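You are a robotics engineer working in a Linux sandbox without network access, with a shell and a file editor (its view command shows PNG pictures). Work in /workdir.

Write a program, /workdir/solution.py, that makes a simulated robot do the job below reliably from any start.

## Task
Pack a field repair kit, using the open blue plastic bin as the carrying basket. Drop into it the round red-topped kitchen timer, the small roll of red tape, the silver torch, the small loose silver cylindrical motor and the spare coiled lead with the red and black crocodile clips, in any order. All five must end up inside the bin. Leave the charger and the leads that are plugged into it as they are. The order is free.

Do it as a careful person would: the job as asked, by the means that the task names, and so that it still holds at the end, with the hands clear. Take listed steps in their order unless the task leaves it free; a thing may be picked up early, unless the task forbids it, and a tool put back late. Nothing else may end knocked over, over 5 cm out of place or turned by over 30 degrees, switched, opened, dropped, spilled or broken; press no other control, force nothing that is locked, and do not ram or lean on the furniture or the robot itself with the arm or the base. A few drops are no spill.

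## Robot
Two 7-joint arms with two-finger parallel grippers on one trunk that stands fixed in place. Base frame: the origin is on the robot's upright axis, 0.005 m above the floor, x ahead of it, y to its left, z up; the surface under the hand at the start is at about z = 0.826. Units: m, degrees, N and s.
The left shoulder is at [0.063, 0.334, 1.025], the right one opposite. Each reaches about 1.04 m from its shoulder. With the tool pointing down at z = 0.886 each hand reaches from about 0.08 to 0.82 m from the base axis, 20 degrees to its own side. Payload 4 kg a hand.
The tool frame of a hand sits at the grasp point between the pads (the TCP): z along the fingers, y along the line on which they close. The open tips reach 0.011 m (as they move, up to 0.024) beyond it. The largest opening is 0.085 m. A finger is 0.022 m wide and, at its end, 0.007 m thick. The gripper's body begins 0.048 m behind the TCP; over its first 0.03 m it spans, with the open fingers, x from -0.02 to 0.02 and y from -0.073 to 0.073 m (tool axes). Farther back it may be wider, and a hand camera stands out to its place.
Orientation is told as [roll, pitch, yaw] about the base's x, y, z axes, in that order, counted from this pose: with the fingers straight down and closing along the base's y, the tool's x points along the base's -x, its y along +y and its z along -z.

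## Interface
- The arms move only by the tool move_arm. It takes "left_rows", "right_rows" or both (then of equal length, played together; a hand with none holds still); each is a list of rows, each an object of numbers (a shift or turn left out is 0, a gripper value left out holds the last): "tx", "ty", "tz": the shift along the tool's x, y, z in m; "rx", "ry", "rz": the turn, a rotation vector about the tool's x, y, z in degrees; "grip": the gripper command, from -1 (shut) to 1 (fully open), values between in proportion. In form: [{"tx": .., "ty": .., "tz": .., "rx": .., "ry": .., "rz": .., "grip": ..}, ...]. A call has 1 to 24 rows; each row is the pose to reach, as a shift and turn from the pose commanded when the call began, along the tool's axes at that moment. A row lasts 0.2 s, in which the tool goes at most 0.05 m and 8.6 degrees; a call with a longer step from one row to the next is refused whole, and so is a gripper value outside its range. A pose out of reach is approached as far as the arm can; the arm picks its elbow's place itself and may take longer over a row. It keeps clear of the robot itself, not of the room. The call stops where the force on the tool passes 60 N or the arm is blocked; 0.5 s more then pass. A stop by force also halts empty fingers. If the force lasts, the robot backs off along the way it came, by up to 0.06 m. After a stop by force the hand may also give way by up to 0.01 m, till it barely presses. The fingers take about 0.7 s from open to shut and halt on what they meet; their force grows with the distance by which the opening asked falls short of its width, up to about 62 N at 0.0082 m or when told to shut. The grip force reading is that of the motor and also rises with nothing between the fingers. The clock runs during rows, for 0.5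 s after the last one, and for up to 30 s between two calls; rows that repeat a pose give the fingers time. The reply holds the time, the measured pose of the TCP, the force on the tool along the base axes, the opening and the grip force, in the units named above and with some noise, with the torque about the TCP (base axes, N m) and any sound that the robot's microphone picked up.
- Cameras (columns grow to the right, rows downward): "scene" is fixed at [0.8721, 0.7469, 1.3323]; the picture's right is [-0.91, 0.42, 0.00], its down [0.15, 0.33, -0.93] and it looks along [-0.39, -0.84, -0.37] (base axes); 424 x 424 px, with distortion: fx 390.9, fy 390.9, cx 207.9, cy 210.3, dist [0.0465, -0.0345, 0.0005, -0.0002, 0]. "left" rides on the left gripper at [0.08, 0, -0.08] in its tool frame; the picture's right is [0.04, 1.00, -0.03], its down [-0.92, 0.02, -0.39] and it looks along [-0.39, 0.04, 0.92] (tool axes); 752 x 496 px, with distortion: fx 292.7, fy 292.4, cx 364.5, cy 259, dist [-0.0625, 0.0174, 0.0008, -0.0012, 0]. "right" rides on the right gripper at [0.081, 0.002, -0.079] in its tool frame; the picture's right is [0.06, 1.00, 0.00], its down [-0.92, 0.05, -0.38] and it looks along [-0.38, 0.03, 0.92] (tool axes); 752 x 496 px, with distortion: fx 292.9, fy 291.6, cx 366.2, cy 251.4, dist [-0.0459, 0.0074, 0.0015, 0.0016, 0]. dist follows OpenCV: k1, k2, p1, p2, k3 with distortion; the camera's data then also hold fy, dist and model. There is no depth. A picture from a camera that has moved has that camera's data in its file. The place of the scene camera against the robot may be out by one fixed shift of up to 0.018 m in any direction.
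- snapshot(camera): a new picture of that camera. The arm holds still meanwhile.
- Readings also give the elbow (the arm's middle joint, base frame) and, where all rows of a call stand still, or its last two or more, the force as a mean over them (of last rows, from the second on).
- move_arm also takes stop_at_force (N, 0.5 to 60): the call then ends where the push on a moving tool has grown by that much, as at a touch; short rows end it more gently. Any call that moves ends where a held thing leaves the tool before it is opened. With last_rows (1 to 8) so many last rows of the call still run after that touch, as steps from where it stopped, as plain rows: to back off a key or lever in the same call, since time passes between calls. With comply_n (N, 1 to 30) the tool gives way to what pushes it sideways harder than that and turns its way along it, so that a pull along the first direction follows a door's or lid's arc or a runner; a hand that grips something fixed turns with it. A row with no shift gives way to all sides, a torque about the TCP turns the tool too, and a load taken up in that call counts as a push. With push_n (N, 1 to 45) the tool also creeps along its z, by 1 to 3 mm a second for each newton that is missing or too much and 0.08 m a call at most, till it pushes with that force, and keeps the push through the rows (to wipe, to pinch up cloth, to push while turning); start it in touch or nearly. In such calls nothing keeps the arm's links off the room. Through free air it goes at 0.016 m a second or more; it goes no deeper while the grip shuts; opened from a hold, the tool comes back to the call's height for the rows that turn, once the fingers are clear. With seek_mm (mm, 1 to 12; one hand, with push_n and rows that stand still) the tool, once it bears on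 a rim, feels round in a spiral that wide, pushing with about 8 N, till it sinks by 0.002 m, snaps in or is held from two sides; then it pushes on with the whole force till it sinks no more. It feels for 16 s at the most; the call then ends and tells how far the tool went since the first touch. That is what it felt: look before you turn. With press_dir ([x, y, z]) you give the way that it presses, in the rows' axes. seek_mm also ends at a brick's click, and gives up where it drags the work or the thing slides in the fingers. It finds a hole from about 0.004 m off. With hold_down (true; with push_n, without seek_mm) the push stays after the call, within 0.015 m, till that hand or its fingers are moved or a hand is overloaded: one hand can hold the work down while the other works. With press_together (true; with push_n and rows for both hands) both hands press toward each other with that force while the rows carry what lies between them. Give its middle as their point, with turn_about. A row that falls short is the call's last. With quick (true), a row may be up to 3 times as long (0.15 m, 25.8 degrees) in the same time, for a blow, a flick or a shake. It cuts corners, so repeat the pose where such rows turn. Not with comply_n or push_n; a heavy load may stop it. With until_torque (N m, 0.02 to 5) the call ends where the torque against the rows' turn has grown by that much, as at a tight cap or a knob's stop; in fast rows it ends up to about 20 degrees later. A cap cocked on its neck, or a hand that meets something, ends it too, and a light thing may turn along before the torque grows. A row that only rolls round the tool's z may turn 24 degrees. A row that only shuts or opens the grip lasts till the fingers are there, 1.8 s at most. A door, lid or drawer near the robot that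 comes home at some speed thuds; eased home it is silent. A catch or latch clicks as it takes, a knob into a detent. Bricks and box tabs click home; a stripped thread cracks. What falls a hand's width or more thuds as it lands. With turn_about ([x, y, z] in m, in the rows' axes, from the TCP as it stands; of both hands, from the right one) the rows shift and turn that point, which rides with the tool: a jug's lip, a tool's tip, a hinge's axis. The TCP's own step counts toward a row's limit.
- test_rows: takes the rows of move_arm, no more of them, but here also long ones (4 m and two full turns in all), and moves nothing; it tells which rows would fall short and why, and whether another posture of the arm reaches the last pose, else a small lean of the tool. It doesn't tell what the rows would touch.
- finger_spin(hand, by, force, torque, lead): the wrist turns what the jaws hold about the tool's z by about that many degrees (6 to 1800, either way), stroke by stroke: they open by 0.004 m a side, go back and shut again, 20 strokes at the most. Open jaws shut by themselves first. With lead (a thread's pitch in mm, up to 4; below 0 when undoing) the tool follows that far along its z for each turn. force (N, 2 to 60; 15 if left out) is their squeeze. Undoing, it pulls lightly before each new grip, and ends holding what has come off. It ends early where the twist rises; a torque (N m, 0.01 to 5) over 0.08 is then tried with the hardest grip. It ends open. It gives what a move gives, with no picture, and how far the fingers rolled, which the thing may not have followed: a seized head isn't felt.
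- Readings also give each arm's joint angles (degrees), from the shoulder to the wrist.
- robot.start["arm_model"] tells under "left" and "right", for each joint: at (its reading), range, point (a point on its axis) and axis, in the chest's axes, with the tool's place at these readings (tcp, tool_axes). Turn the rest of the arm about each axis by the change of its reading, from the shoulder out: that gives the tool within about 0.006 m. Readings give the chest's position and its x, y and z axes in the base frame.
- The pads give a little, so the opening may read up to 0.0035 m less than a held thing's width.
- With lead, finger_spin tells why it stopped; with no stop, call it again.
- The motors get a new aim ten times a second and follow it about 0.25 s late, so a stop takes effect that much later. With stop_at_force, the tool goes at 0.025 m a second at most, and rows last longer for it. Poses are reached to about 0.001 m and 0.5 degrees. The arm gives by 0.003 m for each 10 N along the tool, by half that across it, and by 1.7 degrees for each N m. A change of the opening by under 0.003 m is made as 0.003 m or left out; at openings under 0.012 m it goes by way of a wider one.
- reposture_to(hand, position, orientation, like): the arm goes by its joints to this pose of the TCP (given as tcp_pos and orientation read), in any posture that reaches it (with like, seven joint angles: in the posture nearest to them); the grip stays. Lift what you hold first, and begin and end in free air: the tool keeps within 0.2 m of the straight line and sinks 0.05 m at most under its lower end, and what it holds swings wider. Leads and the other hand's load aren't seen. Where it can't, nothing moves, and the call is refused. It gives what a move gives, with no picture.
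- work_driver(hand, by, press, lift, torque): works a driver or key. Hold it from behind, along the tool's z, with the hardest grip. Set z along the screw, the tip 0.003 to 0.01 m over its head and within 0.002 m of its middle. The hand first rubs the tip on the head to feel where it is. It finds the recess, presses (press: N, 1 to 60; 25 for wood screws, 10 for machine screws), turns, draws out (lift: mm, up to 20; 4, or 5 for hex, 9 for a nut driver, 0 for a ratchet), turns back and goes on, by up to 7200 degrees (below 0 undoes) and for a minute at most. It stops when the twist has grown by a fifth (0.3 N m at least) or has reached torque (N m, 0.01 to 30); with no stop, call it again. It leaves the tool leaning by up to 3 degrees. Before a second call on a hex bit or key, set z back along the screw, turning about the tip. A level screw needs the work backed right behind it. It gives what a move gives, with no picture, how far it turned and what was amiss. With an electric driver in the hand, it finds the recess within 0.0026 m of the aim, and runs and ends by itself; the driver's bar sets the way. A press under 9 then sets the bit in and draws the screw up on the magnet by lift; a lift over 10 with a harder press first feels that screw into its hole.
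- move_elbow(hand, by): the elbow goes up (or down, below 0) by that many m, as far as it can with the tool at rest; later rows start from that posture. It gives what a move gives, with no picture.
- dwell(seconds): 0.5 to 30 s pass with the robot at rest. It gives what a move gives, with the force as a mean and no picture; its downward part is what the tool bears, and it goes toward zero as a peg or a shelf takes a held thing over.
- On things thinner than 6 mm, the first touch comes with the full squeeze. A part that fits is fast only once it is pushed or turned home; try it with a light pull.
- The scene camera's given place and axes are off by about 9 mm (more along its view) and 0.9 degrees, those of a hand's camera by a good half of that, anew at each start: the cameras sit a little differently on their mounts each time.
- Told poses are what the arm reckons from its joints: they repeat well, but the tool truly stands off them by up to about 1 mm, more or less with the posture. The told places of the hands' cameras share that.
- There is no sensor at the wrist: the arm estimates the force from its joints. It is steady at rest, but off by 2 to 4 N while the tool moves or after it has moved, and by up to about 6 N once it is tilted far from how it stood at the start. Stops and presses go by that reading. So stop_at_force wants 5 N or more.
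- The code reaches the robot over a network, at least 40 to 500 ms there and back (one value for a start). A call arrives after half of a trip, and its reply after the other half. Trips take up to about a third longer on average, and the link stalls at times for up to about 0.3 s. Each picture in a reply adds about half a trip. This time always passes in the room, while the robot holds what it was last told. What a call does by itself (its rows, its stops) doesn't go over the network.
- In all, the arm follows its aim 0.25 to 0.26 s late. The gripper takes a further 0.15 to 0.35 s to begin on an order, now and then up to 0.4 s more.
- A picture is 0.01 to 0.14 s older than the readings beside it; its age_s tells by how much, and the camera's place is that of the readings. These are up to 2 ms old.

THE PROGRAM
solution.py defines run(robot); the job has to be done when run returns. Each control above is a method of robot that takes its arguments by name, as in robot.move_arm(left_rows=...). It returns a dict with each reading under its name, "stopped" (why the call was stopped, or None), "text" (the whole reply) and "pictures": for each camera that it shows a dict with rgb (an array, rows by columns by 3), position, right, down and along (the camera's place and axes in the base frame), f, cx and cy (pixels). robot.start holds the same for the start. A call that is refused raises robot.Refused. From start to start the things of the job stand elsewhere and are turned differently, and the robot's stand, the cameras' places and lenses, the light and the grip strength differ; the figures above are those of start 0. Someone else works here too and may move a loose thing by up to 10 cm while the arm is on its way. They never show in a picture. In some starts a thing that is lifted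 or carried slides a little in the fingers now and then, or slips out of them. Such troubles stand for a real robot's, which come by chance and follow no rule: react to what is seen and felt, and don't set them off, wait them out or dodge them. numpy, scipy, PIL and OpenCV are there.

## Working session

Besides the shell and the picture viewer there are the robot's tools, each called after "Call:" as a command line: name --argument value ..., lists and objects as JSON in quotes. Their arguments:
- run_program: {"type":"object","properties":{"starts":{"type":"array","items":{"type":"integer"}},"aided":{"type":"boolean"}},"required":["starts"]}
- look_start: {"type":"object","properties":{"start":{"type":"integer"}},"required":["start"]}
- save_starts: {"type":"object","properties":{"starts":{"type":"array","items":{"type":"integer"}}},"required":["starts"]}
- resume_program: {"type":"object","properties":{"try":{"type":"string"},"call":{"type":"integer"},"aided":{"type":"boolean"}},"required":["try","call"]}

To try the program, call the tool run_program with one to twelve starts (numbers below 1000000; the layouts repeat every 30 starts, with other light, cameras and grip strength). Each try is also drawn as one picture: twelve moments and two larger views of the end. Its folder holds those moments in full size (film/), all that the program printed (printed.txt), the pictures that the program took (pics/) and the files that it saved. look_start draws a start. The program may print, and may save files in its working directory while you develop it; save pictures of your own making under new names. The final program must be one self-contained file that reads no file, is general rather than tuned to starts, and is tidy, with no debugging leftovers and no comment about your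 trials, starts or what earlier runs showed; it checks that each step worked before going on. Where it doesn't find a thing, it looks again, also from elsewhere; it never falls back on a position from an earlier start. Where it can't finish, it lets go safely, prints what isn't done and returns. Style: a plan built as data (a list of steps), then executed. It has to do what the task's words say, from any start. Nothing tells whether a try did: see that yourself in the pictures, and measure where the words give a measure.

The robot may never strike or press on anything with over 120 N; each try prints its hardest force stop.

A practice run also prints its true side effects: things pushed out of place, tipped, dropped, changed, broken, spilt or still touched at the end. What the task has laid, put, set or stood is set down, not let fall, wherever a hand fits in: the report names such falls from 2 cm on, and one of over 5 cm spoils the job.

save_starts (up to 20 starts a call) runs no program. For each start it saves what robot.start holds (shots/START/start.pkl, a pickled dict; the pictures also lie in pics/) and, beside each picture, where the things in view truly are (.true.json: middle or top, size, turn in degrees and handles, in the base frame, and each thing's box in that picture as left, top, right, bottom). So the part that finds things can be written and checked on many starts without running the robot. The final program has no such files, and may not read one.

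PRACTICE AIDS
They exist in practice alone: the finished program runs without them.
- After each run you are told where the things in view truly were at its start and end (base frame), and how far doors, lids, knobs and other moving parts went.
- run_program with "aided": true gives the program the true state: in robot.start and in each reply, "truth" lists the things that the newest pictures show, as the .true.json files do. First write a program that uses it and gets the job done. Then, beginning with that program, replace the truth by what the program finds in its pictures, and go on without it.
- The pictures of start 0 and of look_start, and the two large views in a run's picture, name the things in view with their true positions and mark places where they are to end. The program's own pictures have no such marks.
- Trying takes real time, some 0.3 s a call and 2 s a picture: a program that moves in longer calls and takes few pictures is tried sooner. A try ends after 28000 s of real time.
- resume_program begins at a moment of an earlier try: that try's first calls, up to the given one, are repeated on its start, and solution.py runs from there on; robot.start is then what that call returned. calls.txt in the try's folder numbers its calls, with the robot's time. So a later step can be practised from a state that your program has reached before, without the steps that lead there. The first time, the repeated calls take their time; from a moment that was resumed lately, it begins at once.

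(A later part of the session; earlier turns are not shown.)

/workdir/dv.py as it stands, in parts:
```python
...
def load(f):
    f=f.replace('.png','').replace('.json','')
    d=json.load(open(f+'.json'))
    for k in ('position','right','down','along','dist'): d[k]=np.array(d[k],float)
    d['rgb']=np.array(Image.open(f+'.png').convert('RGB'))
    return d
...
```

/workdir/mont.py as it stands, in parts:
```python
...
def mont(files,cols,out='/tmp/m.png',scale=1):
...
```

Call:
run_program --starts '[20,21,22,23,24]'

```text
start 20: the program ran to its end; ended at 436 s after 211 calls; force stops 0; side effects: none; picture: runs/027_start20/film.png
truly, at the start (base frame, m): crocodile clip lead middle [0.756, -0.065, 0.854], turned -93.0 degrees; parts bin middle [0.318, -0.044, 0.912], turned -88.0 degrees; torch middle [0.286, 0.261, 0.868], turned -25.0 degrees; kitchen timer middle [0.535, 0.1, 0.865], turned -136.0 degrees; insulating tape middle [0.602, -0.076, 0.856], turned -137.0 degrees; spare flywheel motor middle [0.54, -0.161, 0.855], turned 101.0 degrees; timer dial middle [0.535, 0.1, 0.898], turned to 0.0 degrees (shut 0.0, open 355.0); yellow pack main plug middle [0.623, 0.217, 0.851], turned 68.0 degrees; charge current dial middle [0.661, 0.039, 0.881], turned to 50.0 degrees (shut 0.0, open 250.0)
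truly, at the end (base frame, m): crocodile clip lead middle [0.301, -0.024, 0.891], turned 0.0 degrees; parts bin middle [0.318, -0.044, 0.912], turned -88.0 degrees; torch middle [0.3, -0.023, 0.872], turned 3.0 degrees; kitchen timer middle [0.259, -0.081, 0.866], turned 134.0 degrees; insulating tape middle [0.355, -0.074, 0.857], turned 125.0 degrees; spare flywheel motor middle [0.401, -0.081, 0.859], turned -55.0 degrees; rev button middle [0.527, -0.603, 0.876], slid to -0.0 (shut 0.0, open 0.002); right flywheel middle [0.581, -0.589, 0.895], turned to 0.0 degrees (shut 0.0, open 360.0); left flywheel middle [0.584, -0.546, 0.895], turned to 0.0 degrees (shut 0.0, open 360.0); marker pen middle [0.55, 0.416, 0.856], turned -81.0 degrees
truly, parts that move: timer dial turns from 0 (shut) to 355 (open) degrees: 0 at the start, 0 to 0.4 on the way, 0.4 at the end; charge current dial turns from 0 (shut) to 250 (open) degrees: 50 at the start, 50 to 50 on the way, 50 at the end; rev button slides from 0 (shut) to 2 (open) mm: -0 at the start, -0 to -0 on the way, -0 at the end; right flywheel turns from 0 (shut) to 360 (open) degrees: 0 at the start, 0 to 0 on the way, 0 at the end; left flywheel turns from 0 (shut) to 360 (open) degrees: 0 at the start, 0 to 0 on the way, 0 at the end; cell button slides from 0 (shut) to 2 (open) mm: -0 at the start, -0 to -0 on the way, -0 at the end; charger start button slides from 0 (shut) to 2 (open) mm: -0 at the start, -0 to -0 on the way, -0 at the end; upper feed lip turns from 0 (shut) to 10 (open) degrees: -0 at the start, -0 to -0 on the way, -0 at the end
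All five things are in the bin.

start 21: the program ran to its end; ended at 486 s after 208 calls; force stops 0; side effects: none; picture: runs/027_start21/film.png
truly, at the start (base frame, m): crocodile clip lead middle [0.77, 0.139, 0.77], turned -84.0 degrees; parts bin middle [0.375, 0.088, 0.816], turned 108.0 degrees; torch middle [0.374, 0.5, 0.782], turned -33.0 degrees; kitchen timer middle [0.545, 0.41, 0.78], turned 108.0 degrees; insulating tape middle [0.569, -0.097, 0.773], turned -4.0 degrees; spare flywheel motor middle [0.611, 0.104, 0.77], turned -102.0 degrees; timer dial middle [0.545, 0.41, 0.809], turned to 0.0 degrees (shut 0.0, open 355.0); marker pen middle [0.52, 0.538, 0.772], turned -72.0 degrees; cell button middle [0.623, 0.543, 0.779], slid to -0.0 (shut 0.0, open 0.001); yellow pack main plug middle [0.612, 0.37, 0.767], turned 77.0 degrees; cell checker middle [0.633, 0.559, 0.771], turned -78.0 degrees; yellow pack balance plug middle [0.665, 0.381, 0.766], turned 10.0 degrees; dart magazine middle [0.676, -0.068, 0.773], turned -89.0 degrees; yellow pack black wire middle [0.664, 0.35, 0.768]; yellow pack red wire middle [0.666, 0.353, 0.768]; yellow pack black balance wire middle [0.674, 0.345, 0.764]
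truly, at the end (base frame, m): crocodile clip lead middle [0.336, 0.118, 0.793], turned -158.0 degrees; parts bin middle [0.375, 0.088, 0.816], turned 108.0 degrees; torch middle [0.382, 0.102, 0.785], turned -134.0 degrees; kitchen timer middle [0.424, 0.083, 0.78], turned 47.0 degrees; insulating tape middle [0.302, 0.1, 0.773], turned 38.0 degrees; spare flywheel motor middle [0.373, 0.047, 0.771], turned -77.0 degrees; marker pen middle [0.52, 0.538, 0.772], turned -72.0 degrees; cell button middle [0.623, 0.543, 0.779], slid to -0.0 (shut 0.0, open 0.001); cell checker middle [0.633, 0.559, 0.771], turned -78.0 degrees; small cross screwdriver middle [0.654, -0.681, 0.772], turned 4.0 degrees
truly, parts that move: timer dial turns from 0 (shut) to 355 (open) degrees: 0 at the start, 0 to 0 on the way, 0 at the end; cell button slides from 0 (shut) to 1 (open) mm: -0 at the start, -0 to -0 on the way, -0 at the end; charge current dial turns from 0 (shut) to 250 (open) degrees: 50 at the start, 50 to 50 on the way, 50 at the end; charger start button slides from 0 (shut) to 1 (open) mm: -0 at the start, -0 to -0 on the way, -0 at the end; red crocodile clip turns from 0 (shut) to 16 (open) degrees: -0 at the start, -0 to -0 on the way, -0 at the end; black crocodile clip turns from 0 (shut) to 16 (open) degrees: -0 at the start, -0 to -0 on the way, -0 at the end; upper feed lip turns from 0 (shut) to 10 (open) degrees: -0 at the start, -0 to -0 on the way, -0 at the end; magazine follower slides from 0 (shut) to 63 (open) mm: -0 at the start, -0 to -0 on the way, -0 at the end
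All five things are in the bin.

start 22: the program ran to its end; ended at 476 s after 208 calls; force stops 0; side effects: none; picture: runs/027_start22/film.png
truly, at the start (base frame, m): crocodile clip lead middle [0.86, -0.14, 0.754], turned -94.0 degrees; parts bin middle [0.491, -0.079, 0.804], turned -95.0 degrees; torch middle [0.505, 0.095, 0.765], turned -88.0 degrees; kitchen timer middle [0.676, -0.102, 0.764], turned -29.0 degrees; insulating tape middle [0.696, -0.416, 0.757], turned -68.0 degrees; spare flywheel motor middle [0.792, -0.241, 0.755], turned -75.0 degrees
truly, at the end (base frame, m): crocodile clip lead middle [0.498, -0.065, 0.776], turned -64.0 degrees; parts bin middle [0.491, -0.079, 0.804], turned -95.0 degrees; torch middle [0.484, -0.074, 0.769], turned -46.0 degrees; kitchen timer middle [0.435, -0.105, 0.765], turned 106.0 degrees; insulating tape middle [0.543, -0.057, 0.758], turned -30.0 degrees; spare flywheel motor middle [0.422, -0.049, 0.756], turned -56.0 degrees
truly, parts that move: cell button slides from 0 (shut) to 1 (open) mm: -0 at the start, -0 to -0 on the way, -0 at the end; charge current dial turns from 0 (shut) to 250 (open) degrees: 50 at the start, 50 to 50 on the way, 50 at the end; timer dial turns from 0 (shut) to 355 (open) degrees: 0 at the start, 0 to 0.4 on the way, 0.4 at the end; charger start button slides from 0 (shut) to 1 (open) mm: -0 at the start, -0 to -0 on the way, -0 at the end; upper feed lip turns from 0 (shut) to 10 (open) degrees: -0 at the start, -0 to -0 on the way, -0 at the end; left flywheel turns from 0 (shut) to 360 (open) degrees: 0 at the start, 0 to 0 on the way, 0 at the end; magazine follower slides from 0 (shut) to 61 (open) mm: -0 at the start, -0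 to -0 on the way, -0 at the end; red crocodile clip turns from 0 (shut) to 16 (open) degrees: -0 at the start, -0 to -0 on the way, -0 at the end
All five things are in the bin.

start 23: the program ran to its end; ended at 459 s after 224 calls; force stops 0; side effects: none; picture: runs/027_start23/film.png
truly, at the start (base frame, m): crocodile clip lead middle [0.745, -0.152, 0.77], turned -96.0 degrees; parts bin middle [0.355, -0.092, 0.819], turned -71.0 degrees; torch middle [0.462, 0.148, 0.781], turned 63.0 degrees; kitchen timer middle [0.652, 0.199, 0.78], turned 63.0 degrees; insulating tape middle [0.545, -0.459, 0.772], turned 3.0 degrees; spare flywheel motor middle [0.557, -0.177, 0.771], turned -126.0 degrees; timer dial middle [0.652, 0.199, 0.809], turned to 0.0 degrees (shut 0.0, open 355.0); yellow pack main plug middle [0.64, 0.104, 0.767], turned 65.0 degrees; marker pen middle [0.585, 0.285, 0.772], turned -84.0 degrees; charge current dial middle [0.666, -0.055, 0.794], turned to 50.0 degrees (shut 0.0, open 250.0); yellow pack black wire middle [0.686, 0.074, 0.769]; dart magazine middle [0.612, -0.333, 0.774], turned -101.0 degrees; yellow pack red wire middle [0.689, 0.076, 0.769]; yellow pack balance plug middle [0.693, 0.104, 0.766], turned -1.0 degrees; yellow pack black balance wire middle [0.695, 0.067, 0.765]; yellow pack yellow balance wire middle [0.696, 0.067, 0.765]
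truly, at the end (base frame, m): parts bin middle [0.355, -0.092, 0.819], turned -71.0 degrees; torch middle [0.361, -0.094, 0.784], turned 51.0 degrees; rev button middle [0.517, -0.618, 0.79], slid to -0.0 (shut 0.0, open 0.001); left flywheel middle [0.57, -0.571, 0.806], turned to 0.0 degrees (shut 0.0, open 360.0); right flywheel middle [0.566, -0.608, 0.806], turned to 0.0 degrees (shut 0.0, open 360.0)
truly, parts that move: timer dial turns from 0 (shut) to 355 (open) degrees: 0 at the start, 0 to 0 on the way, 0 at the end; charge current dial turns from 0 (shut) to 250 (open) degrees: 50 at the start, 50 to 50 on the way, 50 at the end; rev button slides from 0 (shut) to 1 (open) mm: -0 at the start, -0 to -0 on the way, -0 at the end; left flywheel turns from 0 (shut) to 360 (open) degrees: 0 at the start, 0 to 0 on the way, 0 at the end; right flywheel turns from 0 (shut) to 360 (open) degrees: 0 at the start, 0 to 0 on the way, 0 at the end; cell button slides from 0 (shut) to 1 (open) mm: -0 at the start, -0 to -0 on the way, -0 at the end; charger start button slides from 0 (shut) to 1 (open) mm: -0 at the start, -0 to -0 on the way, -0 at the end; upper feed lip turns from 0 (shut) to 10 (open) degrees: -0 at the start, -0 to -0 on the way, -0 at the end
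pack torch - it is no longer seen at its place
All five things are in the bin.

start 24: the program ran to its end; ended at 704 s after 288 calls; force stops 0; side effects: none; picture: runs/027_start24/film.png
truly, at the start (base frame, m): crocodile clip lead middle [0.802, -0.012, 0.766], turned -83.0 degrees; parts bin middle [0.46, -0.137, 0.817], turned -168.0 degrees; torch middle [0.405, 0.272, 0.777], turned 57.0 degrees; kitchen timer middle [0.605, 0.134, 0.776], turned -148.0 degrees; insulating tape middle [0.758, -0.104, 0.769], turned 143.0 degrees; spare flywheel motor middle [0.659, -0.045, 0.767], turned 122.0 degrees; timer dial middle [0.605, 0.134, 0.804], turned to 0.0 degrees (shut 0.0, open 355.0); marker pen middle [0.551, 0.376, 0.768], turned -71.0 degrees
truly, at the end (base frame, m): crocodile clip lead middle [0.449, -0.18, 0.815], turned -80.0 degrees; parts bin middle [0.46, -0.137, 0.817], turned -168.0 degrees; torch middle [0.45, -0.147, 0.775], turned -51.0 degrees; kitchen timer middle [0.478, -0.102, 0.777], turned -123.0 degrees; insulating tape middle [0.427, -0.195, 0.789], turned 87.0 degrees; spare flywheel motor middle [0.432, -0.077, 0.768], turned -177.0 degrees
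truly, parts that move: timer dial turns from 0 (shut) to 355 (open) degrees: 0 at the start, 0 to 0 on the way, 0 at the end; cell button slides from 0 (shut) to 1 (open) mm: -0 at the start, -0 to -0 on the way, -0 at the end; charge current dial turns from 0 (shut) to 250 (open) degrees: 50 at the start, 50 to 50 on the way, 50 at the end; left flywheel turns from 0 (shut) to 360 (open) degrees: 0 at the start, 0 to 0 on the way, 0 at the end; upper feed lip turns from 0 (shut) to 10 (open) degrees: -0 at the start, -0 to -0 on the way, -0 at the end; magazine follower slides from 0 (shut) to 62 (open) mm: -0 at the start, -0 to -0 on the way, -0 at the end; right flywheel turns from 0 (shut) to 360 (open) degrees: 0 at the start, 0 to 0 on the way, 0 at the end; rev button slides from 0 (shut) to 1 (open) mm: -0 at the start, -0 to -0 on the way, -0 at the end
pack torch - the fingers no longer hold it
pack torch - it left the hand and is not in the bin
pack torch - it is no longer seen at its place
pack torch - the fingers no longer hold it
pack torch - it left the hand and is not in the bin
pack tape - the fingers no longer hold it
pack tape - it left the hand and is not in the bin
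All five things are in the bin.
```

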